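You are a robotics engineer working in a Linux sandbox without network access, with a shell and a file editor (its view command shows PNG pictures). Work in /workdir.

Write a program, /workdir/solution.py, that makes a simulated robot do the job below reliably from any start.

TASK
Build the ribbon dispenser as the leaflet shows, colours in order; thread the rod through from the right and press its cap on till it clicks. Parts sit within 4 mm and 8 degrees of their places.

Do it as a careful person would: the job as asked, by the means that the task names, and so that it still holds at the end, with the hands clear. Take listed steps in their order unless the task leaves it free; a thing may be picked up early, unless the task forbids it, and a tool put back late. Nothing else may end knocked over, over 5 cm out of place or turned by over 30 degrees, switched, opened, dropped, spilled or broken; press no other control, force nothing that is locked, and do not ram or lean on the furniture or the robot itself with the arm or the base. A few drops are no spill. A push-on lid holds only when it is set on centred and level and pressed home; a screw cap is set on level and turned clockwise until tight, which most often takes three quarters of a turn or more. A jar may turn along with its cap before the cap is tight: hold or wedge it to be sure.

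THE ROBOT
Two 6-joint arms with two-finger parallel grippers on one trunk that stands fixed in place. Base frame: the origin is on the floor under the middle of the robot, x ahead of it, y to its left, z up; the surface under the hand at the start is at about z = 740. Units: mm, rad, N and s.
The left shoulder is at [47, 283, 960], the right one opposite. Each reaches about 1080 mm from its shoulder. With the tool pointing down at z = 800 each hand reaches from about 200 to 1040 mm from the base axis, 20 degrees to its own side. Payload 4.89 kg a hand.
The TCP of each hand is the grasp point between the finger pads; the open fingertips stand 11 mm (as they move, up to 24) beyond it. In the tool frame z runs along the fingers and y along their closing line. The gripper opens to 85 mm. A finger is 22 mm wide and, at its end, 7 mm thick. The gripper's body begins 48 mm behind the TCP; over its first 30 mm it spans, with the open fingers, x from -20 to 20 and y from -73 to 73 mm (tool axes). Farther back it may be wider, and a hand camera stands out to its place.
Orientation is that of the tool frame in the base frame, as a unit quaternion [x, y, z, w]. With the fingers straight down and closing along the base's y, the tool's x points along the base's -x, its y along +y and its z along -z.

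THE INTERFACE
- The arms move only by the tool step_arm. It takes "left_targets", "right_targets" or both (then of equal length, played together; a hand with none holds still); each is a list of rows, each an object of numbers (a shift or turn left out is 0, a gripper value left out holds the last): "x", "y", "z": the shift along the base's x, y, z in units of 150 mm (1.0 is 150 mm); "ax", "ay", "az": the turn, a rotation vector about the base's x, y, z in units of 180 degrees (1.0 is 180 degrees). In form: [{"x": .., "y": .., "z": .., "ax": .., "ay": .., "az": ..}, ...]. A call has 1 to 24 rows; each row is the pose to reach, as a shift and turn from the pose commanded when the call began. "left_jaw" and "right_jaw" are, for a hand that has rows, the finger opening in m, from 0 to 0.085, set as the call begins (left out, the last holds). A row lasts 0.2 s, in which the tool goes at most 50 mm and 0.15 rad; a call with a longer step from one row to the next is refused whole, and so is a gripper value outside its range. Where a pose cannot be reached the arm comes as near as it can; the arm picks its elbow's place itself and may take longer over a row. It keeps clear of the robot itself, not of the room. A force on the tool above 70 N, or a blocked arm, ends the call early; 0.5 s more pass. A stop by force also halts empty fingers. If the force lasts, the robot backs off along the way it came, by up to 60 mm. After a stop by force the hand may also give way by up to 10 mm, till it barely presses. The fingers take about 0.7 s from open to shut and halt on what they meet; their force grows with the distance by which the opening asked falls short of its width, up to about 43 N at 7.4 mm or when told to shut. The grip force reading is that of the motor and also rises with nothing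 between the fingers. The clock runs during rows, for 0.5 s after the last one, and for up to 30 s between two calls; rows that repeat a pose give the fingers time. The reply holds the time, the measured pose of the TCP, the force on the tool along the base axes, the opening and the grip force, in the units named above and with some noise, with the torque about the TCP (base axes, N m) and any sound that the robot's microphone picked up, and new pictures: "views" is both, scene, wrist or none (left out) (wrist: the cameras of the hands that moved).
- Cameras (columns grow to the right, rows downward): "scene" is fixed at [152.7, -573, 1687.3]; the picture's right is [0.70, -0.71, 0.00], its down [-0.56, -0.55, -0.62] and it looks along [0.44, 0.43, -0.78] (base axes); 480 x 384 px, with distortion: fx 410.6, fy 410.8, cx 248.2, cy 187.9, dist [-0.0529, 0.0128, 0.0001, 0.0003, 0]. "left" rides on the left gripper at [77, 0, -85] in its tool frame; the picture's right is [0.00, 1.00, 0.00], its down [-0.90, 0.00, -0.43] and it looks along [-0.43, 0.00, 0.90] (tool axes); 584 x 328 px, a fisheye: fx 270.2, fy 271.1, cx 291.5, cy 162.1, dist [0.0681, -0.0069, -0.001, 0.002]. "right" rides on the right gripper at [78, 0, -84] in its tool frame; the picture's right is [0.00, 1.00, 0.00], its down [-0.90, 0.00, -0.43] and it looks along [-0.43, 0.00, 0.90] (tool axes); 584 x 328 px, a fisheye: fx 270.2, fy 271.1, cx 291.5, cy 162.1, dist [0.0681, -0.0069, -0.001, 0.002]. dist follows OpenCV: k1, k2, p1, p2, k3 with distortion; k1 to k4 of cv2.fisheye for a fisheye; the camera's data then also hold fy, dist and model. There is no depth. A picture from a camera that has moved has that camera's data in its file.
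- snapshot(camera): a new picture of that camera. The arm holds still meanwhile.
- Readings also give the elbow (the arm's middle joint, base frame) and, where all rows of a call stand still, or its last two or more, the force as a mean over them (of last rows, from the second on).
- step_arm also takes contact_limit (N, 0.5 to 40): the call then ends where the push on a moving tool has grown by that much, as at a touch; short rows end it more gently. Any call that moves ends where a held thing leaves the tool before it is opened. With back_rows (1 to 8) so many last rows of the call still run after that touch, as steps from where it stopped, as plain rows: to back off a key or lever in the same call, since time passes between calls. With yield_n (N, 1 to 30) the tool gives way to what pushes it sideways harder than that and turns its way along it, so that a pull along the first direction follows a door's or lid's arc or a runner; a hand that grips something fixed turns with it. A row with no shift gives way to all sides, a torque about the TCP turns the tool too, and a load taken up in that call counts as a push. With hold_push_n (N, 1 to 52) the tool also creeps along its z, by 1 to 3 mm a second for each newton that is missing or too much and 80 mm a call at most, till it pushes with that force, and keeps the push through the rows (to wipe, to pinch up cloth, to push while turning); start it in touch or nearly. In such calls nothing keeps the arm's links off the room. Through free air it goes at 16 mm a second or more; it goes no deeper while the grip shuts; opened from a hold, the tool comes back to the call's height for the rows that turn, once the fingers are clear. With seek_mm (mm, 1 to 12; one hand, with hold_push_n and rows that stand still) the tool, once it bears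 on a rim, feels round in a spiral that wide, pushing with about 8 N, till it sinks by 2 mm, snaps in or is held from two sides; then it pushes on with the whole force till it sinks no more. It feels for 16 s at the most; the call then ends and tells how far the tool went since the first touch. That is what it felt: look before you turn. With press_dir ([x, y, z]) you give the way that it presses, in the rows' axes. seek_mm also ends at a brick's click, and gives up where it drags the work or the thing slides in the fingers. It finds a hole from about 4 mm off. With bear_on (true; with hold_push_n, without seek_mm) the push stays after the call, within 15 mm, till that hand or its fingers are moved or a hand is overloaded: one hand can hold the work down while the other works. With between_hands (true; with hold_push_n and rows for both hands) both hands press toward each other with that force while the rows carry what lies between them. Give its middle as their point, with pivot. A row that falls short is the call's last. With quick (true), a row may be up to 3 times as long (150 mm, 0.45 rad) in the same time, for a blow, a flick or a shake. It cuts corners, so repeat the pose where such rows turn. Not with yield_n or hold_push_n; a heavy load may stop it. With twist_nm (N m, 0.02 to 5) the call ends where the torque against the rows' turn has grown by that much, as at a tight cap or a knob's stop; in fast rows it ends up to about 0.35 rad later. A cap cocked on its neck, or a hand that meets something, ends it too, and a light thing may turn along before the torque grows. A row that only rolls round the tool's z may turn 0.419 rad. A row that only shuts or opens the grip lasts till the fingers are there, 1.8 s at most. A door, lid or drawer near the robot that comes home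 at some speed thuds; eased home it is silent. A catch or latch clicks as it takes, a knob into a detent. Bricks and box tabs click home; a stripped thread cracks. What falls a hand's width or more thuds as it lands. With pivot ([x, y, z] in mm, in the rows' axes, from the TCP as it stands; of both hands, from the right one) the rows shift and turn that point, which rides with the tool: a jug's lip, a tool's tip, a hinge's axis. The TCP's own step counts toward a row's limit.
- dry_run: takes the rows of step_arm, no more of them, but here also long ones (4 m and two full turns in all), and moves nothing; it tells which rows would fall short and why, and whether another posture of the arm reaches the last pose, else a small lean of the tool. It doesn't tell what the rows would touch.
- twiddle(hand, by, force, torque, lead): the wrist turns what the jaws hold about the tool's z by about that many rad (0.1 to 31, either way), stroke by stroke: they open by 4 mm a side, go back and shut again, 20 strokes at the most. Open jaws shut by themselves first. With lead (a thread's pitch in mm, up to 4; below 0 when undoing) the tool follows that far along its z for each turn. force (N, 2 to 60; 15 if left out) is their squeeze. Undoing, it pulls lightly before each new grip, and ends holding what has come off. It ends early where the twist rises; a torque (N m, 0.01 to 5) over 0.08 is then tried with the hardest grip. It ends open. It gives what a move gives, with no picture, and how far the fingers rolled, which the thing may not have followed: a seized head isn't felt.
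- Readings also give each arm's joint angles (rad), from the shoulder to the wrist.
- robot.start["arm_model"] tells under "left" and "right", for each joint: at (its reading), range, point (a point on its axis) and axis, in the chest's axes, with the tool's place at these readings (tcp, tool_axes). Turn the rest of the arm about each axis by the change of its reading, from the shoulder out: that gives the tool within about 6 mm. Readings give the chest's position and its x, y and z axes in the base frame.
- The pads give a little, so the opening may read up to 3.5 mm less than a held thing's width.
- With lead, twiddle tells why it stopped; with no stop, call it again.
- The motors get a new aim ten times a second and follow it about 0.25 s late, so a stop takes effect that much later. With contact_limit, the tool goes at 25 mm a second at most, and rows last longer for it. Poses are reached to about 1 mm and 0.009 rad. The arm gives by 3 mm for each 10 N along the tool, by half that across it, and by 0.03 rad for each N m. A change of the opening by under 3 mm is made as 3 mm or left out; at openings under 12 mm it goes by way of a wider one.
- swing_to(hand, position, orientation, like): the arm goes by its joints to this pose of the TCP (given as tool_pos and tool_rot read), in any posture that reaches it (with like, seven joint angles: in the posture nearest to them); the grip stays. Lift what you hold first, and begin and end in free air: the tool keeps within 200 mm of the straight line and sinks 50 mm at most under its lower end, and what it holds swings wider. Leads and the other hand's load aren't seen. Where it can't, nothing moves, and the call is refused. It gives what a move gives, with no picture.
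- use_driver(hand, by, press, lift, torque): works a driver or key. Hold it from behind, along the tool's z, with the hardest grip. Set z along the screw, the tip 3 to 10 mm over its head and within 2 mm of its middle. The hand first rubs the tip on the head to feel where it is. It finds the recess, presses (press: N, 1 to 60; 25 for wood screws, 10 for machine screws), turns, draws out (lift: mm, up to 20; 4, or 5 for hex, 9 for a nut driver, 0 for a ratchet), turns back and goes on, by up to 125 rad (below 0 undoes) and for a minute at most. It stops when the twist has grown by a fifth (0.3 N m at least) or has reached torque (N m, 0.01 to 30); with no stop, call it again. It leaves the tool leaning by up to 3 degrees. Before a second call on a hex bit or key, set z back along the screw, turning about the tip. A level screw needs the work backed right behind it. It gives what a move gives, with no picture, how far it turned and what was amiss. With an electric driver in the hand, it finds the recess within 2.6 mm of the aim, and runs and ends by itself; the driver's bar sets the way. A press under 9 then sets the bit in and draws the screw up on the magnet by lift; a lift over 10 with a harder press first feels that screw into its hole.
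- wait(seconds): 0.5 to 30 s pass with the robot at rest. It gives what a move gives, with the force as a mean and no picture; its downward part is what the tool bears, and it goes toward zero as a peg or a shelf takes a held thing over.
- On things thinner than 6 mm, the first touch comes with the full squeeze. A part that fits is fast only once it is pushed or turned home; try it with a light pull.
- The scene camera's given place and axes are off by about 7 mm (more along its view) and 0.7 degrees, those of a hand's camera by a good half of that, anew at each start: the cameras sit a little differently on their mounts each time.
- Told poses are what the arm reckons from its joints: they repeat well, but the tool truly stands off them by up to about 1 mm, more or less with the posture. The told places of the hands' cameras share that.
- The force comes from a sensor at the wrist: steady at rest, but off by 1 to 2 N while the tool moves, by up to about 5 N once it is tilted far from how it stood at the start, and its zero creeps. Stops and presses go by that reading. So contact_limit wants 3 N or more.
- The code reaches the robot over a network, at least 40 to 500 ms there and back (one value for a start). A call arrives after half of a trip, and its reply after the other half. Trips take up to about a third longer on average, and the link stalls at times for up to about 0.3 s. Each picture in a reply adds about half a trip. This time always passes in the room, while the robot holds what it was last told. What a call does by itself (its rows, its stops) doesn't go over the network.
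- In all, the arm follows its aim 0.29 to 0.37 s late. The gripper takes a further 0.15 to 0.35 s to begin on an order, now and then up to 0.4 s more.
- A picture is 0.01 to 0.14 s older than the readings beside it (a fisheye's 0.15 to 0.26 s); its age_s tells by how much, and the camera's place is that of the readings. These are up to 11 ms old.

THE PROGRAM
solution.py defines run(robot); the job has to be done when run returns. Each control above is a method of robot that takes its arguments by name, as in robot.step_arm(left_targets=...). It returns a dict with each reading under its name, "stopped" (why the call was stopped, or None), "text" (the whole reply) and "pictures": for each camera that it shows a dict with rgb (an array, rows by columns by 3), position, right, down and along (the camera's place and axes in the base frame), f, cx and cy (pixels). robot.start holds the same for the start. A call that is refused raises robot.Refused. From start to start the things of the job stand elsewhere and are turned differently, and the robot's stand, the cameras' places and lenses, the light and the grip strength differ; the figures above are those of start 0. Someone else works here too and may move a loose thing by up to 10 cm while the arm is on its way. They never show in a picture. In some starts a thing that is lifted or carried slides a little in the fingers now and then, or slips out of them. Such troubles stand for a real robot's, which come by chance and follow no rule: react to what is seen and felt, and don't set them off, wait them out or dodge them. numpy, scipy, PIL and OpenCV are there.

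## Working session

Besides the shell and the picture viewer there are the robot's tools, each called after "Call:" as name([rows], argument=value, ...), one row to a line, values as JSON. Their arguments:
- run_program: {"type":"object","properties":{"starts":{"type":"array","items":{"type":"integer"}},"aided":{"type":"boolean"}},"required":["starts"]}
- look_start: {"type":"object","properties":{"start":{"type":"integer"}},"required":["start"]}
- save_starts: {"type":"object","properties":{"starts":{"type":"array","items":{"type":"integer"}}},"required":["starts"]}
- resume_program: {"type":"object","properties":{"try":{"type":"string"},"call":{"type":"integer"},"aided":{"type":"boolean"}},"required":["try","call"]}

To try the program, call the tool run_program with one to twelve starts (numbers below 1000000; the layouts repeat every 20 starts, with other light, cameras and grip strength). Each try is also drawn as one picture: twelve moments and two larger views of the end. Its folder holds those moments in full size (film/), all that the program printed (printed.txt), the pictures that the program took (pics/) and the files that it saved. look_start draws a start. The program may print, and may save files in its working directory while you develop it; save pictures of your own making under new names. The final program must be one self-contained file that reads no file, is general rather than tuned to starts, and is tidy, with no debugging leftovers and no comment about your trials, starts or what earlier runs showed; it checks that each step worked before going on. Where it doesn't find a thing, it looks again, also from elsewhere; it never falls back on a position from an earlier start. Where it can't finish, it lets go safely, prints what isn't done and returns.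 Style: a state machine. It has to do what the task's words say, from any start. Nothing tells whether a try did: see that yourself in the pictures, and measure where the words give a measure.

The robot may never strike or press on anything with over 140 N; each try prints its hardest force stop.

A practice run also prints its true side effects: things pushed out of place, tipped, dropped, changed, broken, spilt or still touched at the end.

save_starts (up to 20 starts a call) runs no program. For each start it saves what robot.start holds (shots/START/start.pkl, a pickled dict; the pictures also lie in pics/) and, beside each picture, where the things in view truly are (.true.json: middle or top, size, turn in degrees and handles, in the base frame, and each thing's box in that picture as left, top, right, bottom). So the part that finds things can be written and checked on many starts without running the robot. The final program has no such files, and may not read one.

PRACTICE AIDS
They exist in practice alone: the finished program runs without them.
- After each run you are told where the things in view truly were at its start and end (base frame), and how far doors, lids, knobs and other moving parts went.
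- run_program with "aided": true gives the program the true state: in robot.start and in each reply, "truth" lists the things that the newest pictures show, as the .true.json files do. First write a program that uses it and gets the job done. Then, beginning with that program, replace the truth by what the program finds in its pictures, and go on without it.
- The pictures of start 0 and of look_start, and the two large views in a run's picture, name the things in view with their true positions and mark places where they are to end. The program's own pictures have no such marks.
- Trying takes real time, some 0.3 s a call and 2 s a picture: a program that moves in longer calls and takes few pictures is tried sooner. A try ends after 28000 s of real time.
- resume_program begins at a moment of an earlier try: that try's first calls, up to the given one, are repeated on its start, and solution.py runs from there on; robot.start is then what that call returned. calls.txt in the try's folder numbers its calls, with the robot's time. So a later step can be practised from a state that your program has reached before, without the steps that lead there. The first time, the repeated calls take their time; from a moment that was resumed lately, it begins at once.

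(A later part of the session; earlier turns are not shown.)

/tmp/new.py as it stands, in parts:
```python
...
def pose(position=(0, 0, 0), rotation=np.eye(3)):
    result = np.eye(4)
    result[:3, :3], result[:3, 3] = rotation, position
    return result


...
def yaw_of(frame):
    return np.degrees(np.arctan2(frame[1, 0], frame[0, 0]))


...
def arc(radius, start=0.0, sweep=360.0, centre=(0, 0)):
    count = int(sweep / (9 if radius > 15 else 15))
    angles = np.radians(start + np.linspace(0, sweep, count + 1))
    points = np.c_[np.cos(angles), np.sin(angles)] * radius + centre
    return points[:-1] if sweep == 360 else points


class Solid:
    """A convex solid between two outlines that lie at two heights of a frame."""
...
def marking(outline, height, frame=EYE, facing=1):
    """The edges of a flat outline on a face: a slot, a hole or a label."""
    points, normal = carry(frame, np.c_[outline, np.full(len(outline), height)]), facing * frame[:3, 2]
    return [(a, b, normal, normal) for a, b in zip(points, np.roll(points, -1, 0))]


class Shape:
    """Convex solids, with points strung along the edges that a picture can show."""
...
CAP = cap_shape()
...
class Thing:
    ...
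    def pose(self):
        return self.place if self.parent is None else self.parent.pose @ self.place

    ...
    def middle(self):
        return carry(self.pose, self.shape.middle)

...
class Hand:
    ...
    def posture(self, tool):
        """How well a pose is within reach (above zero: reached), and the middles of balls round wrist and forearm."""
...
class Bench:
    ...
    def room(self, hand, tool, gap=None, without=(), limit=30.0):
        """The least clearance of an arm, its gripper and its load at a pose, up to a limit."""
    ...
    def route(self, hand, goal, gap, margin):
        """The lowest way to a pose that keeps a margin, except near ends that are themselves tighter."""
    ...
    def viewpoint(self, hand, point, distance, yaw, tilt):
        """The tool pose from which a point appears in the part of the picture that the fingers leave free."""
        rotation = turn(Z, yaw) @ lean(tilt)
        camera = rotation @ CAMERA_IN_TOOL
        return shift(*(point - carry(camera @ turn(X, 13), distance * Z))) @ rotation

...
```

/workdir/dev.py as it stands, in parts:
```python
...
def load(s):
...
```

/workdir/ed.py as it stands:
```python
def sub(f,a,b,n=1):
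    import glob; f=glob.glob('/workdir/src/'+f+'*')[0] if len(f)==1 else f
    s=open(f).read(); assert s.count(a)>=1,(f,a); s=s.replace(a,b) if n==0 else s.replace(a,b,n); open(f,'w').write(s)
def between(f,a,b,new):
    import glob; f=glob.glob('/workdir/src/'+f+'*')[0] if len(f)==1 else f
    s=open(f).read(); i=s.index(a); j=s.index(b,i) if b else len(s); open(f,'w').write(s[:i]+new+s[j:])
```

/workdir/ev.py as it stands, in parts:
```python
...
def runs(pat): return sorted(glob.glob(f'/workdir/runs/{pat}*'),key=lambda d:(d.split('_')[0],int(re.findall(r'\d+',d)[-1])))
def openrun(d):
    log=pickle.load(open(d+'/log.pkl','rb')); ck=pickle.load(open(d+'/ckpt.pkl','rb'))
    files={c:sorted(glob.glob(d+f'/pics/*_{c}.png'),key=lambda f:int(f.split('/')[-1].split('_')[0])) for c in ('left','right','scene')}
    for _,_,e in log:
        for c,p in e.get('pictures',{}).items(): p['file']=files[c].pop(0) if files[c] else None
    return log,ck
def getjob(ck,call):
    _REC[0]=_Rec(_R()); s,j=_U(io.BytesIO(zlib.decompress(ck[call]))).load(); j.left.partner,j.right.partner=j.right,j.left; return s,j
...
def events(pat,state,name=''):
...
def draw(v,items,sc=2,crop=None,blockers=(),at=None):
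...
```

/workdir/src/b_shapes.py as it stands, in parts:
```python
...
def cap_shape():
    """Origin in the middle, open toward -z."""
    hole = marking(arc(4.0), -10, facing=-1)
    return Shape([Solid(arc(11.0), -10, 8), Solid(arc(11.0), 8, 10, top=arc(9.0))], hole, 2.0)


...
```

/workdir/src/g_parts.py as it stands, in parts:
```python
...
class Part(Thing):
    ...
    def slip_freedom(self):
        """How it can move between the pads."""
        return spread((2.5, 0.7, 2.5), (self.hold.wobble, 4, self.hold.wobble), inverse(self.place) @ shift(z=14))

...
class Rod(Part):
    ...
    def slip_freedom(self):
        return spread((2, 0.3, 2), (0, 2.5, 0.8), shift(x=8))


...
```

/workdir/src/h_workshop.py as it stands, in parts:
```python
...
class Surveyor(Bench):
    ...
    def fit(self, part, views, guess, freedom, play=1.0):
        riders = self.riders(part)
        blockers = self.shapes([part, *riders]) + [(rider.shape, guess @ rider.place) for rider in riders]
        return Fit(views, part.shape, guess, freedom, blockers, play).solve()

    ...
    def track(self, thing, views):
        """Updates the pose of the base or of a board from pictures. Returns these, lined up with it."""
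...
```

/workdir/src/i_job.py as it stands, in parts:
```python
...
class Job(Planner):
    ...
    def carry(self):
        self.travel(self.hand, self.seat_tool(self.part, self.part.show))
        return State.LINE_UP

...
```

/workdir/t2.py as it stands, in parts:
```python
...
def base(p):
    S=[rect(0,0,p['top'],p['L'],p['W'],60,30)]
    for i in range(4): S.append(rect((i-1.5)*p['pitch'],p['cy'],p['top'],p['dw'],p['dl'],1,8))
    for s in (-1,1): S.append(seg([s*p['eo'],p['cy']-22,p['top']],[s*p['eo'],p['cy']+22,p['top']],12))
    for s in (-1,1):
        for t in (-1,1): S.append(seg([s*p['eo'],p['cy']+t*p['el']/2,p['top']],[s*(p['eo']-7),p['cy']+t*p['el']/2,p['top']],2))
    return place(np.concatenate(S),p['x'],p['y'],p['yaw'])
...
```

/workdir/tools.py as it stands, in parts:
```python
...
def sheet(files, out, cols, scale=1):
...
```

```bash
cd /workdir && sed -n '/#110 CARRY/,/#134 LINE_UP/p' runs/016_start6/printed.txt | cut -c1-170; echo; sed -n '/#50 CARRY/,/#67 TAKE/p' runs/016_start12/printed.txt | cut -c1-170 | head -60; echo; grep -B14 -A22 "TAKE: the red" runs/016_start17/printed.txt | cut -c1-170; echo; grep -B14 -A16 "LOWER: the red" runs/016_start2/printed.txt | cut -c1-170
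```

```text
#110 CARRY divider
   #112 stopped in row 5 (left hand): the held thing left the tool; the commanded pose is now the measured one []
CARRY: the divider slipped out of the fingers
#112 RECOVER divider
#114 SEARCH divider
     f35 #118 divider v2 sc 0.18 n48 d[1.8, 25.8, -4.8] r[14.6, -0.2, 5.7] err [4.7, -53.7, -11.9] tilt 90 dyaw -15.1
     f36 #118 divider v2 sc 0.90 n210 d[-0.6, 0.1, -0.2] r[-0.2, 0.3, -0.8] err [-0.9, 0.5, 0.5] tilt 90 dyaw -10.3
     f37 #118 divider v2 sc 0.90 n196 d[-0.7, 13.2, 3.0] r[21.4, 0.1, -0.5] err [-0.8, 0.5, 0.3] tilt 90 dyaw -34.0
     f38 #118 divider v2 sc 0.00 n0 d[0.0, 0.0, 0.0] r[0.0, 0.0, 0.0] err [-3.6, -4.7, -4.0] tilt 90 dyaw 8.4
     f39 #118 divider v2 sc 0.90 n196 d[-0.7, -13.0, 2.3] r[-21.7, -0.0, -0.6] err [-0.8, 0.6, 0.3] tilt 90 dyaw -24.8
     f40 #118 divider v2 sc 0.53 n171 d[-2.6, 2.8, -1.8] r[3.0, 2.0, 0.1] err [-2.8, 7.4, -0.6] tilt 90 dyaw -73.8
     f41 #118 divider v2 sc 0.42 n147 d[2.3, 0.4, 4.9] r[-0.0, -7.9, 7.7] err [-3.1, 1.9, 27.4] tilt 90 dyaw -19.3
     f42 #118 divider v2 sc 0.36 n189 d[-2.1, -0.4, -2.5] r[-6.9, 3.9, 9.8] err [-9.7, -20.7, 32.4] tilt 90 dyaw -35.7
     f43 #118 divider v2 sc 0.43 n146 d[-0.3, -1.5, 0.3] r[11.2, 0.8, 1.7] err [-7.5, -21.3, 37.7] tilt 90 dyaw -39.6
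     f44 #118 divider v2 sc 0.32 n178 d[-1.1, -10.8, 3.0] r[-16.6, -0.6, 4.4] err [-5.8, -11.0, 47.2] tilt 90 dyaw -28.0
     f45 #118 divider v2 sc 0.48 n90 d[3.8, -0.6, 1.0] r[-5.9, -0.5, 2.8] err [41.5, 14.7, -2.7] tilt 0 dyaw 89.4
     f46 #118 divider v2 sc 0.34 n51 d[2.4, -2.3, 1.3] r[11.5, 2.7, -5.2] err [35.9, -22.4, -2.4] tilt 0 dyaw -89.7
     f47 #118 divider v2 sc 0.46 n202 d[2.5, -0.7, 0.5] r[4.5, -10.3, -7.7] err [-3.4, -6.1, 13.6] tilt 90 dyaw -41.9
     f48 #118 divider v2 sc 0.37 n189 d[6.5, 3.6, 0.5] r[4.0, -9.3, 4.8] err [-11.1, -20.2, 34.8] tilt 90 dyaw -36.3
     f49 #118 divider v2 sc 0.27 n138 d[1.5, -0.3, 0.5] r[1.7, -1.8, 7.2] err [-3.0, 16.4, 11.6] tilt 90 dyaw -33.6
     f50 #118 divider v2 sc 0.92 n170 d[0.0, 0.1, 0.0] r[-0.1, 0.0, 0.0] err [-0.9, 0.6, 0.0] tilt 90 dyaw -10.4
#118 LOCATE divider
     f51 #122 divider v2 sc 0.90 n167 d[-0.0, -0.3, -0.0] r[-0.3, 0.0, 0.0] err [-0.9, 0.4, 0.0] tilt 90 dyaw -10.7
     f52 #122 divider v2 sc 0.90 n167 d[0.0, -0.0, 0.0] r[-0.0, -0.0, -0.0] err [-0.9, 0.4, 0.0] tilt 90 dyaw -10.7
#122 TAKE divider
     plan: hold 16 left merit -10 up [1. 0. 0.] spot None
     f53 #124 divider v3 sc 0.85 n259 d[-0.0, 0.0, 0.4] r[0.0, 0.0, 0.0] err [-1.3, 0.5, 0.0] tilt 90 dyaw -10.7
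#127 LIFT divider
#129 CARRY divider
#131 LINE_UP divider
LINE_UP: no clear way for the right hand
#131 RECOVER divider
#133 CARRY divider
#134 LINE_UP divider

#50 CARRY end plate
   #51 stopped in row 7 (left hand): the held thing left the tool; the commanded pose is now the measured one []
CARRY: the end plate slipped out of the fingers
#51 RECOVER end plate
#53 SEARCH end plate
     f11 #57 plate v2 sc 0.00 n0 d[0.0, 0.0, 0.0] r[0.0, 0.0, 0.0] err [-65.3, -88.1, -13.0] tilt 114 dyaw 0.0
     f12 #57 plate v2 sc 0.81 n296 d[-6.3, -2.1, 6.8] r[3.2, 1.5, 14.6] err [0.8, 1.3, -1.6] tilt 114 dyaw -0.2
     f13 #57 plate v2 sc 0.81 n296 d[-4.3, -2.7, 3.1] r[-3.2, 1.6, -14.4] err [1.0, 1.4, -2.0] tilt 114 dyaw -0.3
     f14 #57 plate v2 sc 0.32 n217 d[5.0, -0.1, 0.1] r[-0.0, 4.9, 4.0] err [-64.6, -31.4, 35.5] tilt 114 dyaw 89.5
     f15 #57 plate v2 sc 0.35 n250 d[-6.9, 4.8, 5.3] r[-1.0, 6.8, -14.0] err [-60.3, -167.2, 20.8] tilt 114 dyaw 87.3
     f16 #57 plate v2 sc 0.44 n280 d[-6.0, 2.7, 1.7] r[4.8, 4.8, 13.2] err [-69.0, -104.7, 29.6] tilt 114 dyaw -86.4
     f17 #57 plate v2 sc 0.41 n313 d[-2.1, 0.8, -3.3] r[4.3, 0.8, 13.5] err [-3.0, 1.0, 3.4] tilt 114 dyaw -2.1
     f18 #57 plate v2 sc 0.37 n324 d[3.2, -4.1, 2.3] r[-6.4, -3.5, -0.6] err [-7.7, 4.4, 12.2] tilt 114 dyaw 51.1
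     f19 #57 plate v2 sc 0.81 n296 d[-5.6, -16.5, 7.7] r[-26.1, 4.7, -3.2] err [0.8, 1.3, -1.7] tilt 114 dyaw -0.3
     f20 #57 plate v2 sc 0.44 n270 d[-0.9, 5.0, 1.5] r[8.3, -1.0, 5.6] err [-69.4, -133.5, 30.7] tilt 114 dyaw -85.0
     f21 #57 plate v2 sc 0.43 n280 d[7.8, -4.8, -0.7] r[-8.5, -9.8, -6.3] err [-71.3, -39.6, 39.7] tilt 114 dyaw 87.5
     f22 #57 plate v2 sc 0.44 n155 d[-4.9, 6.9, 0.2] r[6.1, 14.8, 1.5] err [-58.6, 16.6, 9.7] tilt 114 dyaw -89.7
     f23 #57 plate v2 sc 0.40 n159 d[-0.9, -0.1, -3.0] r[-3.0, 4.5, 4.4] err [-39.9, -19.5, 36.7] tilt 114 dyaw 1.3
     f24 #57 plate v2 sc 0.43 n324 d[0.2, 0.5, -1.9] r[4.2, -2.8, 3.0] err [-11.2, -10.0, 19.0] tilt 114 dyaw 43.1
     f25 #57 plate v2 sc 0.37 n276 d[-2.9, -1.3, -0.3] r[-1.4, 4.5, 0.8] err [-67.1, -35.7, 29.7] tilt 114 dyaw 70.7
#57 LOCATE end plate
     f26 #61 plate v2 sc 0.85 n278 d[-0.1, 0.9, -0.4] r[0.2, 0.2, -0.2] err [0.6, 0.7, -1.8] tilt 114 dyaw 0.0
#61 TAKE end plate
TAKE: no way to take the end plate
#61 RECOVER end plate
#63 LOCATE end plate
     f27 #67 plate v2 sc 0.86 n278 d[0.1, -0.0, -0.0] r[0.0, -0.0, 0.2] err [0.7, 0.7, -1.7] tilt 114 dyaw -0.4
#67 TAKE end plate

     f73 #201 roll v2 sc 0.76 n293 d[1.0, 0.1, 0.7] r[-0.3, 0.1, 0.1] err [-0.1, -0.4, 0.5] tilt 90
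#203 LOWER green roll
     feel short 0.4 F [-2.1 -2.1 -3.4] 
#205 RELEASE green roll
#207 VERIFY green roll
     f74 #209 base v2 sc 0.82 n375 d[0.0, 0.1, 0.0] r[0.0, 0.0, -0.0] err [0.5, -0.7, 0.0] tilt 0 dyaw -0.1
     f75 #209 roll v2 sc 0.75 n234 d[0.4, -0.5, 0.0] r[-0.3, 0.5, -0.0] err [0.1, -0.8, 0.9] tilt 90
     f76 #209 roll v2 sc 0.76 n235 d[0.4, -0.5, 0.1] r[-0.4, 0.6, 1.1] err [0.1, -0.8, 0.9] tilt 90
#209 LOCATE red roll
     f77 #213 roll v2 sc 0.92 n330 d[0.1, 0.2, 0.6] r[-0.3, -0.6, 8.0] err [0.1, -0.8, 1.1] tilt 0
     f78 #213 roll v2 sc 0.92 n330 d[0.1, 0.2, 0.6] r[-0.3, -0.6, 8.0] err [0.1, -0.8, 1.1] tilt 0
     f79 #213 roll v2 sc 0.93 n332 d[-0.2, -0.0, -0.0] r[-0.0, 0.0, 3.2] err [-0.0, -0.8, 0.5] tilt 0
#213 TAKE red roll
     f80 #215 roll v3 sc 0.69 n477 d[-0.0, -0.1, -0.0] r[0.0, -0.0, -0.3] err [24.9, -59.8, 0.5] tilt 0
TAKE: the red roll is not where it was
#215 RECOVER red roll
#218 SEARCH red roll
     f81 #222 roll v2 sc 0.95 n271 d[-0.8, 1.0, -0.2] r[1.0, -1.0, -2.5] err [0.2, -0.7, 0.3] tilt 0
     f82 #222 roll v2 sc 0.19 n327 d[3.7, 7.0, 0.2] r[12.3, 2.4, -1.2] err [31.1, -54.7, 0.7] tilt 0
     f83 #222 roll v2 sc 0.94 n274 d[-0.3, -0.0, -0.0] r[-0.0, 0.0, 1.3] err [-0.1, -1.0, 0.5] tilt 0
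#222 LOCATE red roll
     f84 #226 roll v2 sc 0.95 n304 d[0.0, 0.2, 0.6] r[0.1, -0.8, 2.2] err [-0.1, -0.8, 1.1] tilt 0
     f85 #226 roll v2 sc 0.94 n304 d[-0.0, 0.2, -0.0] r[-0.0, 0.0, 1.1] err [-0.2, -0.8, 0.5] tilt 0
     f86 #226 roll v2 sc 0.94 n304 d[-0.2, 0.0, -0.0] r[-0.0, -0.0, 0.2] err [-0.2, -0.8, 0.5] tilt 0
#226 TAKE red roll
     f87 #228 roll v3 sc 0.94 n426 d[0.1, -0.3, 0.0] r[0.0, 0.0, -1.7] err [-0.1, -1.1, 0.5] tilt 0
#231 LIFT red roll
#233 CARRY red roll
#235 LINE_UP red roll
     f88 #238 base v2 sc 0.79 n363 d[-0.3, 0.0, -0.0] r[-0.0, -0.0, 0.0] err [0.5, -0.4, 0.0] tilt 0 dyaw -0.1
     f89 #238 roll v2 sc 0.73 n301 d[-1.1, -0.0, -0.2] r[-0.1, -0.1, 0.1] err [0.3, 0.1, 0.4] tilt 90
     f90 #238 roll v2 sc 0.73 n301 d[-1.2, -0.0, -0.1] r[-0.1, -0.0, 0.4] err [0.3, 0.1, 0.3] tilt 90
#240 LOWER red roll
     feel short -0.2 F [-1.6 -0.8  1. ] 
#242 RELEASE red roll
#244 VERIFY red roll
     f91 #246 base v2 sc 0.79 n349 d[-0.1, -0.2, -0.0] r[-0.0, -0.0, 0.0] err [0.4, -0.3, 0.0] tilt 0 dyaw -0.1

     f77 #208 roll v2 sc 0.93 n361 d[0.7, -1.4, 1.0] r[0.1, -0.0, 3.0] err [-0.3, 0.6, 1.5] tilt 0
     f78 #208 roll v2 sc 0.93 n360 d[-0.0, -0.0, -0.0] r[0.0, 0.0, -0.7] err [-0.2, 0.6, 0.5] tilt 0
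#208 TAKE red roll
     plan: hold 1 right merit 14 up [-0. -0.  1.] spot None
     f79 #210 roll v3 sc 0.92 n502 d[0.2, 0.2, 0.0] r[0.0, 0.0, -0.3] err [-0.4, 0.8, 0.5] tilt 0
#214 LIFT red roll
#216 CARRY red roll
#217 LINE_UP red roll
     f80 #220 base v2 sc 0.79 n324 d[-0.1, -0.1, 0.0] r[0.0, 0.0, 0.0] err [0.3, 0.4, 0.0] tilt 0 dyaw 0.2
     f81 #220 roll v2 sc 0.70 n296 d[-0.8, -0.1, 0.4] r[0.2, 0.1, 0.0] err [0.5, -0.2, -0.0] tilt 90
     f82 #220 roll v2 sc 0.70 n296 d[-0.8, -0.1, 0.4] r[0.3, 0.2, 0.1] err [0.5, -0.2, -0.0] tilt 90
#222 LOWER red roll
     feel short 47.2 F [-2.7 -1.3  1.2] 
     feel short 63.1 F [-2.8 -1.4  1. ] 
LOWER: the red roll does not go in
#225 RECOVER red roll
#227 CARRY red roll
#228 LINE_UP red roll
     f83 #231 base v2 sc 0.78 n322 d[-0.0, -0.1, 0.0] r[-0.0, -0.0, -0.0] err [0.2, 0.4, 0.0] tilt 0 dyaw 0.2
     f84 #231 roll v2 sc 0.71 n296 d[0.1, 0.2, -0.0] r[-0.0, -0.3, 0.0] err [0.3, -0.8, -0.1] tilt 91
     f85 #231 roll v2 sc 0.71 n296 d[0.2, 0.2, -0.0] r[-0.0, -0.3, 0.1] err [0.2, -0.8, -0.1] tilt 91
#233 LOWER red roll
     feel short -0.1 F [-2.7 -1.6  2. ] 
#235 RELEASE red roll
#237 VERIFY red roll
     f86 #239 base v2 sc 0.79 n324 d[0.0, 0.3, -0.0] r[-0.0, -0.0, -0.1] err [0.5, 0.4, 0.0] tilt 0 dyaw 0.1
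     f87 #239 roll v2 sc 0.66 n227 d[0.1, 0.2, -1.0] r[0.1, -1.3, 0.2] err [0.3, 0.4, 0.6] tilt 90
     f88 #239 roll v2 sc 0.65 n227 d[0.1, 0.3, -1.2] r[0.3, -1.5, -5.1] err [0.2, 0.6, 0.6] tilt 90
#239 LOCATE yellow roll
     f89 #243 roll v2 sc 0.92 n304 d[0.0, 0.9, -0.1] r[0.1, 0.2, -1.2] err [0.0, 0.9, 0.4] tilt 0
     f90 #243 roll v2 sc 0.91 n304 d[0.1, -1.0, -0.1] r[0.4, -0.1, 3.5] err [0.1, 1.0, 0.4] tilt 0
```

```bash
cd /workdir && cat > t23.py <<'E'
from ev import *
import sys
d=runs(sys.argv[1])[0]; log,ck=openrun(d); calls=[int(a) for a in sys.argv[2:]]
fs=[p['file'] for i in calls for p in log[i][2].get('pictures',{}).values()]
sheet(fs,'v/a.png',2,1.3)
E
python - <<'E'
import pickle
log=pickle.load(open('/workdir/runs/016_start12/log.pkl','rb'))
print([(i,list(e['pictures'])) for i,(_,_,e) in enumerate(log) if e.get('pictures')][:22])
E
python t23.py 016_start12 55 57 59 61
```

```text
[(0, ['scene', 'right', 'left']), (3, ['left']), (4, ['right']), (9, ['left']), (10, ['right']), (13, ['left']), (15, ['left']), (17, ['left']), (20, ['right']), (22, ['right']), (24, ['right']), (27, ['left']), (29, ['left']), (31, ['left']), (41, ['left']), (43, ['left']), (45, ['left']), (55, ['left']), (57, ['left']), (59, ['left']), (61, ['left']), (65, ['left'])]
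```

View /workdir/v/a.png

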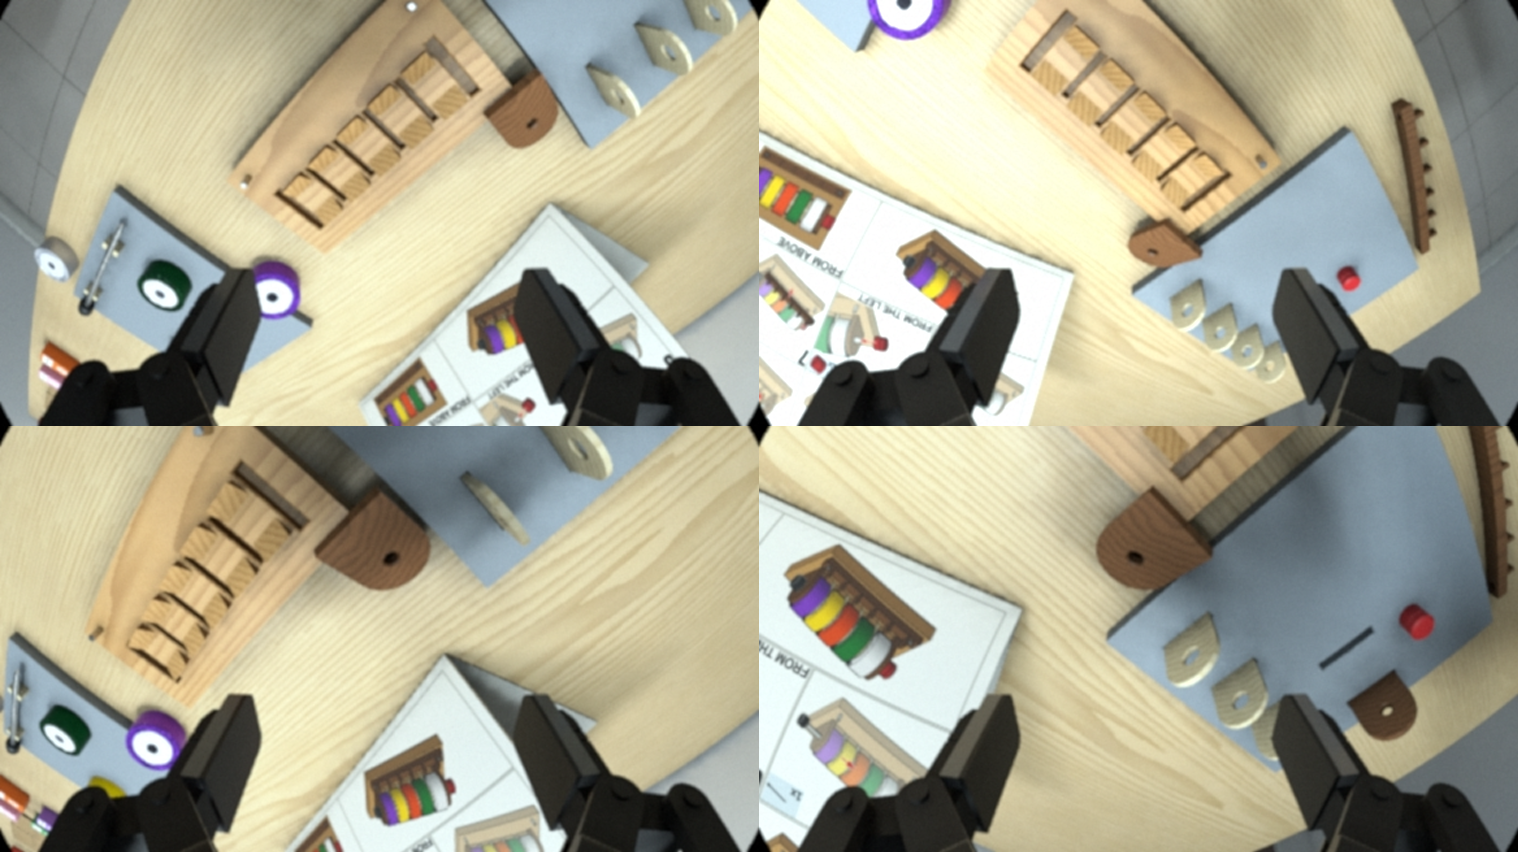

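```bash
cd /workdir && for s in 0 2 3 9 10 14 15 16 17 18; do echo "== $s $(sed -n '/INSPECT/,$p' runs/016_start$s/printed.txt | grep ' f[0-9]' | awk '{printf "%s %s/%s ", (NR%2==0? $3 : ""), $6, $7}' | sed 's/divider/D/g;s/plate/P/g;s/roll/R/g')"; done; echo; for s in 0 2 3 9 10 14 15 16 17 18; do echo "== $s"; sed -n '/LINE_UP rod/,/FREE_ROD/p' runs/016_start$s/printed.txt | grep -v ' base v\|^#' | grep 'feel\|rod v\|cap v2' | cut -c1-130 | grep -v 'tilt 0' ; done
```

```text
== 0  0.78/n219 P 0.70/n100  0.70/n87 P 0.77/n100  0.55/n46 D 0.68/n28  0.65/n28 D 0.00/n0  0.63/n29 D 0.00/n0  0.00/n0 D 0.76/n23  0.98/n19 R 0.74/n147  0.73/n160 R 0.65/n219  0.64/n218 R 0.72/n224  0.73/n225 R 0.68/n217  0.69/n215 R 0.85/n161  0.84/n163 rod 0.77/n54  0.79/n54 cap 0.69/n51  0.72/n41 guide 0.66/n598  0.66/n594 
== 2  0.82/n217 P 0.78/n98  0.85/n65 P 0.81/n100  0.87/n45 D 0.77/n23  0.00/n0 D 0.00/n0  0.00/n0 D 0.00/n0  0.00/n0 D 0.76/n16  0.81/n25 R 0.72/n158  0.71/n158 R 0.74/n205  0.75/n204 R 0.76/n224  0.77/n224 R 0.69/n214  0.72/n206 R 0.88/n156  0.89/n156 rod 0.82/n50  0.81/n46 cap 0.69/n56  0.71/n63 guide 0.69/n599  0.70/n586 
== 3  0.86/n182 P 0.78/n129  0.78/n130 P 0.83/n75  0.80/n101 D 0.83/n27  0.00/n0 D 0.94/n18  0.00/n0 D 0.00/n0  0.00/n0 D 0.77/n19  0.00/n0 R 0.75/n151  0.74/n182 R 0.79/n208  0.79/n202 R 0.82/n223  0.82/n228 R 0.74/n207  0.76/n211 R 0.87/n165  0.87/n169 rod 0.84/n55  0.83/n47 cap 0.74/n57  0.82/n40 guide 0.72/n540  0.72/n548 
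== 9  0.75/n202 P 0.59/n82  0.71/n80 P 0.77/n64  0.80/n63 D 0.00/n0  0.97/n11 D 0.00/n0  0.00/n0 D 0.00/n0  0.00/n0 D 0.00/n0  0.84/n19 R 0.60/n172  0.67/n183 R 0.72/n205  0.73/n202 R 0.63/n208  0.64/n209 R 0.66/n218  0.66/n220 R 0.70/n164  0.71/n163 rod 0.74/n52  0.75/n46 cap 0.66/n53  0.77/n40 guide 0.59/n541  0.59/n538 
== 10  0.76/n178 P 0.81/n119  0.83/n98 P 0.80/n83  0.86/n60 D 0.78/n26  0.96/n19 D 0.00/n0  0.00/n0 D 0.00/n0  0.00/n0 D 0.00/n0  0.77/n18 R 0.73/n172  0.76/n171 R 0.81/n207  0.85/n193 R 0.74/n227  0.74/n232 R 0.75/n214  0.76/n212 R 0.91/n167  0.92/n169 rod 0.78/n55  0.31/n40 cap 0.80/n54  0.81/n39 guide 0.68/n488  0.68/n511 
== 14  0.83/n218 P 0.75/n72  0.78/n55 P 0.82/n76  0.81/n58 D 0.72/n28  0.00/n0 D 0.00/n0  0.00/n0 D 0.79/n12  0.34/n16 D 0.97/n9  0.93/n13 R 0.70/n153  0.69/n160 R 0.68/n220  0.68/n216 R 0.65/n218  0.65/n223 R 0.67/n212  0.68/n215 R 0.79/n150  0.78/n156 rod 0.74/n46  0.29/n110 cap 0.68/n54  0.71/n64 guide 0.63/n578  0.63/n574 
== 15  0.79/n229 P 0.66/n102  0.67/n97 P 0.77/n69  0.74/n60 D 0.88/n22  0.96/n18 D 0.00/n0  0.00/n0 D 0.00/n0  0.00/n0 D 0.86/n11  0.00/n0 R 0.66/n152  0.69/n181 R 0.62/n204  0.62/n204 R 0.66/n218  0.66/n211 R 0.64/n199  0.69/n198 R 0.73/n154  0.47/n215 rod 0.67/n50  0.70/n47 cap 0.67/n50  0.73/n40 guide 0.63/n590  0.63/n595 
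== 16  0.86/n159 P 0.68/n129  0.66/n130 P 0.82/n101  0.86/n104 D 0.77/n26  0.94/n20 D 0.92/n20  0.00/n0 D 0.00/n0  0.00/n0 D 0.00/n0  0.00/n0 R 0.73/n174  0.75/n176 R 0.71/n220  0.72/n218 R 0.73/n221  0.70/n222 R 0.73/n209  0.80/n162 R 0.87/n171  0.87/n173 rod 0.81/n54  0.81/n49 cap 0.77/n54  0.79/n61 guide 0.69/n572  0.69/n577 
== 17  0.83/n233 P 0.81/n101  0.82/n95 P 0.87/n66  0.89/n64 D 0.80/n21  0.82/n21 D 0.00/n0  0.00/n0 D 0.00/n0  0.00/n0 D 0.75/n22  0.90/n16 R 0.78/n152  0.80/n155 R 0.78/n221  0.77/n220 R 0.80/n227  0.80/n228 R 0.76/n213  0.76/n209 R 0.86/n157  0.89/n158 rod 0.84/n54  0.85/n54 cap 0.81/n56  0.73/n52 guide 0.68/n618  0.68/n618 
== 18  0.80/n196 P 0.71/n68  0.66/n58 P 0.77/n74  0.76/n67 D 0.73/n26  0.92/n18 D 0.00/n0  0.00/n0 D 0.62/n6  0.00/n0 D 0.00/n0  0.00/n0 R 0.68/n162  0.68/n165 R 0.69/n213  0.69/n216 R 0.67/n211  0.67/n211 R 0.71/n201  0.72/n199 R 0.87/n145  0.87/n145 rod 0.78/n56  0.75/n48 cap 0.68/n51  0.78/n39 guide 0.64/n589  0.64/n598 

== 0
     f104 #277 rod v2 sc 0.63 n227 d[-0.7, -0.3, 0.6] r[-0.0, 0.6, -0.3] err [-1.7, 0.7, 1.2] tilt 90
     f105 #277 rod v2 sc 0.65 n225 d[-0.2, -0.2, 0.7] r[-0.0, -0.0, -1.1] err [-0.7, -0.2, 0.3] tilt 90
     feel short -0.4 F [ 1.4 -0.8  0.5] 
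     f113 #301 cap v2 sc 0.88 n34 d[1.1, 0.7, -0.4] r[-0.0, 0.4, 0.0] err [-0.1, -0.5, -1.5] tilt 90
     f114 #301 cap v2 sc 0.87 n34 d[1.8, 0.6, -0.6] r[-0.3, 0.2, 0.0] err [-0.2, -0.7, -2.2] tilt 90
     feel short -2.9 F [ 2.8  1.2 -0.1] snap
== 2
     f112 #302 rod v2 sc 0.67 n218 d[0.7, -0.0, 0.1] r[-0.0, 0.2, 0.4] err [-1.1, -0.3, 0.9] tilt 90
     f113 #302 rod v2 sc 0.67 n218 d[0.7, -0.0, 0.1] r[-0.0, 0.2, 0.4] err [-1.1, -0.3, 0.9] tilt 90
     feel short 0.2 F [ 2.4 -1.5 -0.9] 
     f121 #326 cap v2 sc 0.90 n34 d[1.1, -0.4, 0.1] r[0.1, 0.0, -0.0] err [-0.0, 0.1, -1.5] tilt 90
     f122 #326 cap v2 sc 0.91 n34 d[1.5, -0.5, 0.0] r[0.4, -0.1, -0.0] err [0.0, 0.0, -1.9] tilt 90
     feel short -3.1 F [-2.3  0.6  0.1] snap
== 3
     f109 #297 rod v2 sc 0.68 n221 d[0.4, -0.5, -0.2] r[0.0, -0.6, -0.6] err [-0.6, 0.1, -0.3] tilt 90
     f110 #297 rod v2 sc 0.69 n222 d[0.5, -0.7, -0.1] r[0.0, -0.6, -0.7] err [-0.8, 0.0, -0.3] tilt 90
     feel short 0.1 F [ 0.5  1.  -0.6] 
     f118 #321 cap v2 sc 0.93 n34 d[1.5, 0.0, 0.3] r[0.0, 0.4, -0.0] err [-0.7, 0.0, -1.4] tilt 90
     f119 #321 cap v2 sc 0.93 n34 d[1.8, 0.0, 0.2] r[0.1, 0.3, -0.0] err [-0.7, -0.0, -1.7] tilt 90
     feel short -2.8 F [ 1.5  0.1 -0. ] snap
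== 9
     f110 #298 rod v2 sc 0.58 n227 d[0.6, 0.3, 0.1] r[-0.0, -0.2, -0.1] err [0.2, -0.7, -0.6] tilt 90
     f111 #298 rod v2 sc 0.58 n227 d[0.6, 0.3, 0.1] r[-0.0, -0.2, -0.1] err [0.3, -0.7, -0.6] tilt 90
     feel short 0.4 F [ 1.4 -0.4 -0.5] 
     f119 #322 cap v2 sc 0.87 n33 d[1.4, -0.1, 0.1] r[-0.0, 0.6, -0.0] err [0.3, -0.5, -1.9] tilt 90
     f120 #322 cap v2 sc 0.87 n33 d[2.0, -0.2, -0.1] r[-0.1, 0.5, -0.0] err [0.4, -0.6, -2.5] tilt 90
     feel short -3.1 F [-1.8 -0.4  0.2] snap
== 10
     f110 #296 rod v2 sc 0.64 n222 d[-0.5, 0.1, -0.1] r[0.0, -0.0, 0.5] err [-0.2, -0.9, -0.3] tilt 90
     f111 #296 rod v2 sc 0.64 n222 d[-0.5, 0.2, -0.1] r[0.0, -0.0, 0.5] err [-0.2, -0.9, -0.3] tilt 90
     feel short 0.6 F [ 0.  -0.1 -0.4] 
     f119 #320 cap v2 sc 0.95 n31 d[0.6, -0.4, -0.7] r[-0.1, -0.1, -0.0] err [0.2, -0.0, -0.6] tilt 90
     f120 #320 cap v2 sc 0.94 n34 d[0.8, -0.4, -0.8] r[-0.2, -0.2, -0.0] err [0.2, -0.1, -0.8] tilt 90
     feel short -2.8 F [-1.8 -1.5 -0.9] snap
== 14
     f110 #293 rod v2 sc 0.70 n212 d[-0.9, 0.5, 0.8] r[0.0, 0.0, -0.4] err [0.8, -0.4, 0.2] tilt 90
     f111 #293 rod v2 sc 0.69 n216 d[-0.9, 0.6, 0.8] r[0.0, 0.0, -0.4] err [0.9, -0.4, 0.2] tilt 90
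     feel short 0.2 F [1.8 0.5 1.2] 
     f119 #317 cap v2 sc 0.87 n33 d[1.8, 0.4, -0.4] r[-0.1, 0.4, 0.0] err [-0.4, -0.5, -1.3] tilt 90
     f120 #317 cap v2 sc 0.88 n35 d[2.4, 0.5, -0.6] r[-0.2, 0.3, 0.0] err [-0.5, -0.7, -1.8] tilt 90
     feel short -2.7 F [-1.9  0.7 -0.4] snap
== 15
     f108 #299 rod v2 sc 0.62 n220 d[-0.6, -0.3, -0.4] r[0.0, 0.0, 0.1] err [-1.4, -1.5, -0.1] tilt 90
     f109 #299 rod v2 sc 0.62 n220 d[-0.8, -0.5, -0.4] r[-0.0, 0.3, 0.5] err [-2.2, -1.3, 0.4] tilt 90
     feel short 0.5 F [ 2.9 -0.   0.9] 
     f117 #323 cap v2 sc 0.88 n34 d[1.8, 0.1, -0.7] r[0.0, 0.9, 0.0] err [-0.5, -1.1, -1.4] tilt 90
     f118 #323 cap v2 sc 0.89 n34 d[2.5, 0.1, -0.9] r[0.1, 0.8, 0.0] err [-0.5, -1.3, -2.2] tilt 90
     feel short -3.0 F [ 1.5 -0.   0.2] snap
== 16
     f110 #296 rod v2 sc 0.69 n210 d[0.1, -0.2, 1.1] r[-0.0, -1.0, -0.9] err [0.5, -1.7, -1.7] tilt 91
     f111 #296 rod v2 sc 0.69 n210 d[0.1, -0.2, 1.1] r[-0.0, -1.0, -0.9] err [0.5, -1.7, -1.7] tilt 91
     feel short 0.9 F [ 2.7  0.6 -0.9] 
     f119 #320 cap v2 sc 0.95 n32 d[1.8, 0.6, 0.9] r[0.0, -0.4, 0.0] err [-1.5, 1.3, -1.4] tilt 90
     f120 #320 cap v2 sc 0.93 n33 d[1.8, 0.8, 0.9] r[-0.1, -0.3, 0.0] err [-1.6, 1.3, -1.5] tilt 90
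     feel short -2.7 F [ 0.8 -2.8  0.1] snap
== 17
     f117 #309 rod v2 sc 0.71 n208 d[-1.8, 0.3, -0.4] r[-0.0, -0.3, -0.8] err [0.2, 0.2, -0.0] tilt 90
     f118 #309 rod v2 sc 0.72 n208 d[-1.8, 0.3, -0.4] r[0.0, -0.3, -0.8] err [0.3, 0.2, -0.1] tilt 90
     feel short 0.5 F [ 0.5  0.4 -0.3] 
     f126 #333 cap v2 sc 0.95 n32 d[1.0, 0.4, -0.3] r[-0.0, 0.1, 0.0] err [0.5, 0.5, -1.6] tilt 90
     f127 #333 cap v2 sc 0.95 n32 d[1.2, 0.5, -0.3] r[-0.1, 0.0, 0.0] err [0.4, 0.4, -1.9] tilt 90
     feel short -2.9 F [1.4 2.9 0.4] snap
== 18
     f110 #299 rod v2 sc 0.61 n213 d[-1.3, 0.2, -1.0] r[0.0, -0.3, -0.6] err [0.1, 2.8, -1.2] tilt 90
     f111 #299 rod v2 sc 0.60 n213 d[-1.3, 0.3, -1.0] r[0.0, -0.3, -0.6] err [0.1, 2.8, -1.2] tilt 90
     feel short 0.2 F [ 0.2 -0.1 -0.3] 
     f119 #324 cap v2 sc 0.89 n34 d[0.3, -0.1, -0.9] r[0.1, 0.6, -0.0] err [-0.9, -0.1, -2.3] tilt 91
     f120 #324 cap v2 sc 0.90 n34 d[0.4, -0.1, -0.9] r[0.3, 0.6, -0.0] err [-0.9, -0.1, -2.5] tilt 91
     feel short -3.5 F [-0.6  0.3 -0.1] snap
```

```bash
cd /workdir && cat > t24.py <<'E'
from ev import *
ims=[]
for name,c,job,V in list(events('016_start1[048]','LINE_UP','cap')):
    p=job.part; V=job.track(job.base,[V[1],V[0]])
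    f=job.fit(p,V,p.pose,p.slip_freedom(),.2)
    for v in f.views:
        for T in (p.pose,f.pose): ims.append(draw(v,[(CAP,T)],6,(380,300),f.blockers))
sheet(ims,'v/a.png',4)
E
python t24.py
```

```text
(no output)
```

View /workdir/v/a.png

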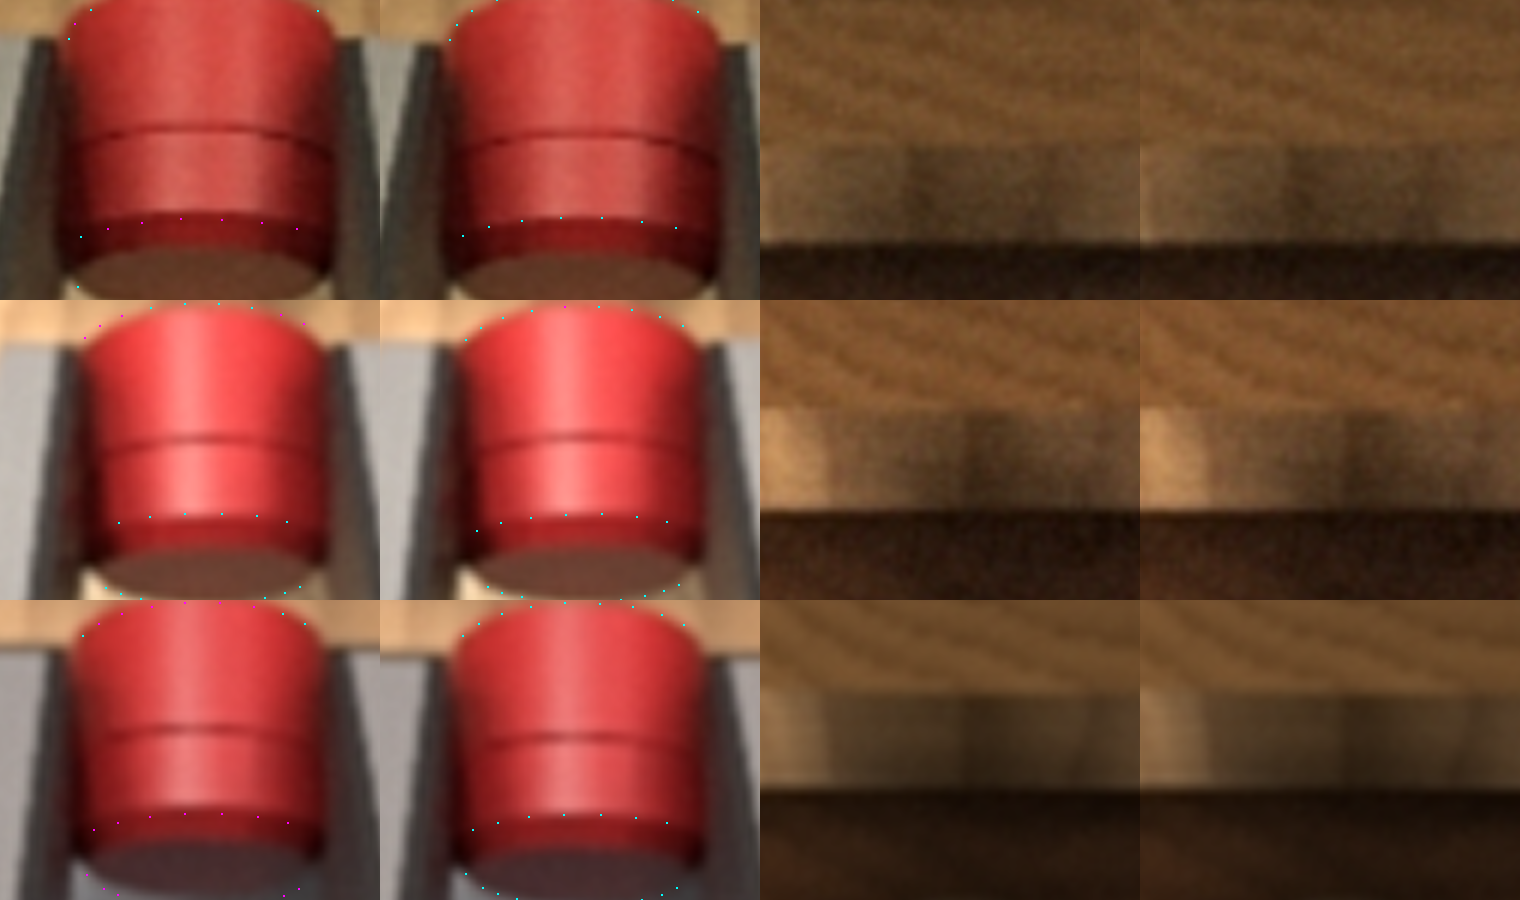

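```bash
cd /workdir && cat > t25.py <<'E'
from ev import *
E=[]
for name,c,job,V in events('016','LINE_UP','cap'):
    p=job.part; t=[t for v in V for t in v.truth if t['name']=='rod cap'][0]; tb=[t for v in V for t in v.truth if t['name']=='dispenser base'][0]
    V=job.track(job.base,[V[1],V[0]]); E.append((job,p,V,np.array(t['centre'])-np.r_[tb['centre'][:2]-job.base.middle[:2],0]))
print('nominal',np.mean([p.middle-t for _,p,_,t in E],0),np.std([p.middle-t for _,p,_,t in E],0))
for R,top,ch,lo in [(11,9,2,0),(10.7,8.7,2,0),(10.5,8.5,2,0),(11,8.5,2,0),(11,9,2,1),(11,9.5,2,0),(11,9,1.5,0),(10.8,8.8,2,.5),(11,9,2,.5)]:
    S=Shape([Solid(arc(R),-10+lo,10-ch),Solid(arc(R),10-ch,10,top=arc(top))],marking(arc(4.0), -10, facing=-1),2.0); out=[]; sc=[]
    for job,p,V,t in E:
        p.shape=S; f=job.fit(p,V,p.pose,p.slip_freedom(),.2); out.append(f.pose[:3,3]-t); sc.append(f.score)
    print(R,top,ch,lo,np.mean(out,0),np.std(out,0),np.mean(sc).round(2))
E
python t25.py
```

```text
nominal [-0.13 -0.08 -0.27] [0.81 0.77 0.7 ]
11 9 2 0 [-0.26 -0.24 -1.5 ] [0.54 0.5  0.42] 0.91
10.7 8.7 2 0 [-0.19 -0.01 -0.78] [0.54 0.51 0.48] 0.92
10.5 8.5 2 0 [-0.13  0.2  -0.14] [0.54 0.53 0.52] 0.92
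11 8.5 2 0 [-0.2   0.02 -1.01] [0.55 0.5  0.44] 0.91
11 9 2 1 [-0.18  0.65  1.95] [0.6  0.52 0.47] 0.86
11 9.5 2 0 [-0.33 -0.41 -1.73] [0.56 0.49 0.36] 0.9
11 9 1.5 0 [-0.2 -0.6 -2.4] [0.51 0.51 0.47] 0.9
10.8 8.8 2 0.5 [-0.22  0.39  0.81] [0.55 0.52 0.46] 0.9
11 9 2 0.5 [-0.22  0.22  0.3 ] [0.59 0.51 0.46] 0.89
```

```bash
cd /workdir && python - <<'E'
from ed import *
sub('b','Solid(arc(11.0), -10, 8), Solid(arc(11.0), 8, 10, top=arc(9.0))','Solid(arc(10.6), -10, 8), Solid(arc(10.6), 8, 10, top=arc(8.6))')
E
cat > t26.py <<'E'
from ev import *
log,ck=openrun(runs('016_start6')[0]); s,job=getjob(ck,131); p=job.part
L,R=job.left,job.right
print(s,L.pose,R.pose,sep='\n'); print('room right now',job.room(R,R.aim),'left',job.room(L,L.aim), job.room(R,R.aim,without=job.things))
for i in range(127,133): print(i,[k for k in log[i][1]], log[i][2].get('left_tool_pos'),log[i][2].get('right_tool_pos'))
nose,mouth=p.watch_points; point=(carry(p.pose,nose)+carry(job.base.pose,mouth))/2
cl=abs(L.pose[:3,1]@job.base.pose[:3,0])>.7; yaw=yaw_of(job.base.pose)+90-R.sign*(90 if cl else 10)
print(cl,yaw)
choices = [(abs(dyaw) + 1.5 * abs(dtilt) + 0.6 * more, yaw + dyaw, p.watch_tilt + dtilt, 200 + more) for dyaw in (0, -20, 20, -45, 45) for dtilt in (0, -15, 15, -30) for more in (0, 50, 110, 200)]
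n=0
for _,*c in sorted(choices):
    tool=job.viewpoint(R,point,c[2],*c[:2])
    if R.posture(tool)[0]>10 and job.room(R,tool,85)>=20:
        print(c,tool[:3,3],job.room(R,tool,85),job.route(R,tool,85,7) is not None); n+=1
        if n>8: break
E
python t26.py
```

```text
State.LINE_UP
[[  0.     1.    -0.   610.9 ]
 [  0.71  -0.     0.7   51.4 ]
 [  0.7   -0.    -0.71 864.8 ]
 [  0.     0.     0.     1.  ]]
[[  -1.    -0.    -0.   499.1]
 [   0.     1.    -0.  -479.8]
 [   0.    -0.    -1.  1040.6]
 [   0.     0.     0.     1. ]]
room right now 30.0 left 30.0 30.0
127 ['left_targets', 'left_jaw'] [655.7, 334.4, 777.5] [499.1, -479.8, 1040.5]
128 ['contact_limit', 'left_targets'] [655.7, 334.6, 791.1] [499.1, -479.8, 1040.5]
129 ['left_targets'] [654.6, 334.4, 803.5] [499.2, -479.8, 1040.4]
130 ['left_targets'] [614.9, 80.3, 910.8] [499.0, -479.8, 1040.5]
131 ['left_targets'] [610.9, 51.4, 864.8] [499.1, -479.8, 1040.6]
132 ['left_targets'] [611.1, 51.4, 864.3] [499.2, -479.7, 1040.5]
False 9.704727930573
[np.float64(9.704727930573), -45.0, 250] [515.15  56.57 945.5 ] 28.63418544760764 False
[np.float64(9.704727930573), -60.0, 250] [485.43  51.49 915.96] 30.0 True
[np.float64(9.704727930573), -45.0, 310] [465.28  48.05 977.77] 30.0 True
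[np.float64(-35.295272069427), -60.0, 200] [545.92 118.91 900.89] 20.99373994161178 False
[np.float64(-10.295272069427), -60.0, 250] [485.66  95.68 915.96] 30.0 True
[np.float64(29.704727930573), -60.0, 250] [500.33   9.89 915.96] 26.762989574492604 True
[np.float64(9.704727930573), -60.0, 310] [429.03  41.85 934.04] 30.0 True
[np.float64(-10.295272069427), -60.0, 310] [429.36 105.91 934.04] 30.0 True
[np.float64(29.704727930573), -60.0, 310] [450.63 -18.46 934.04] 30.0 True
```

```bash
cd /workdir && python - <<'E'
import pickle,glob
for d in ['013_start10','015_start12']:
    for n,k,e in pickle.load(open(f'runs/{d}/log.pkl','rb')):
        if 'hold_push_n' in k: print({a:b for a,b in k.items() if 'targets' not in a}, e.get('stopped'), e['text'][:420].replace('\n',' | ')); break
E
```

```text
Traceback (most recent call last):
  File "<stdin>", line 3, in <module>
FileNotFoundError: [Errno 2] No such file or directory: 'runs/013_start10/log.pkl'
```

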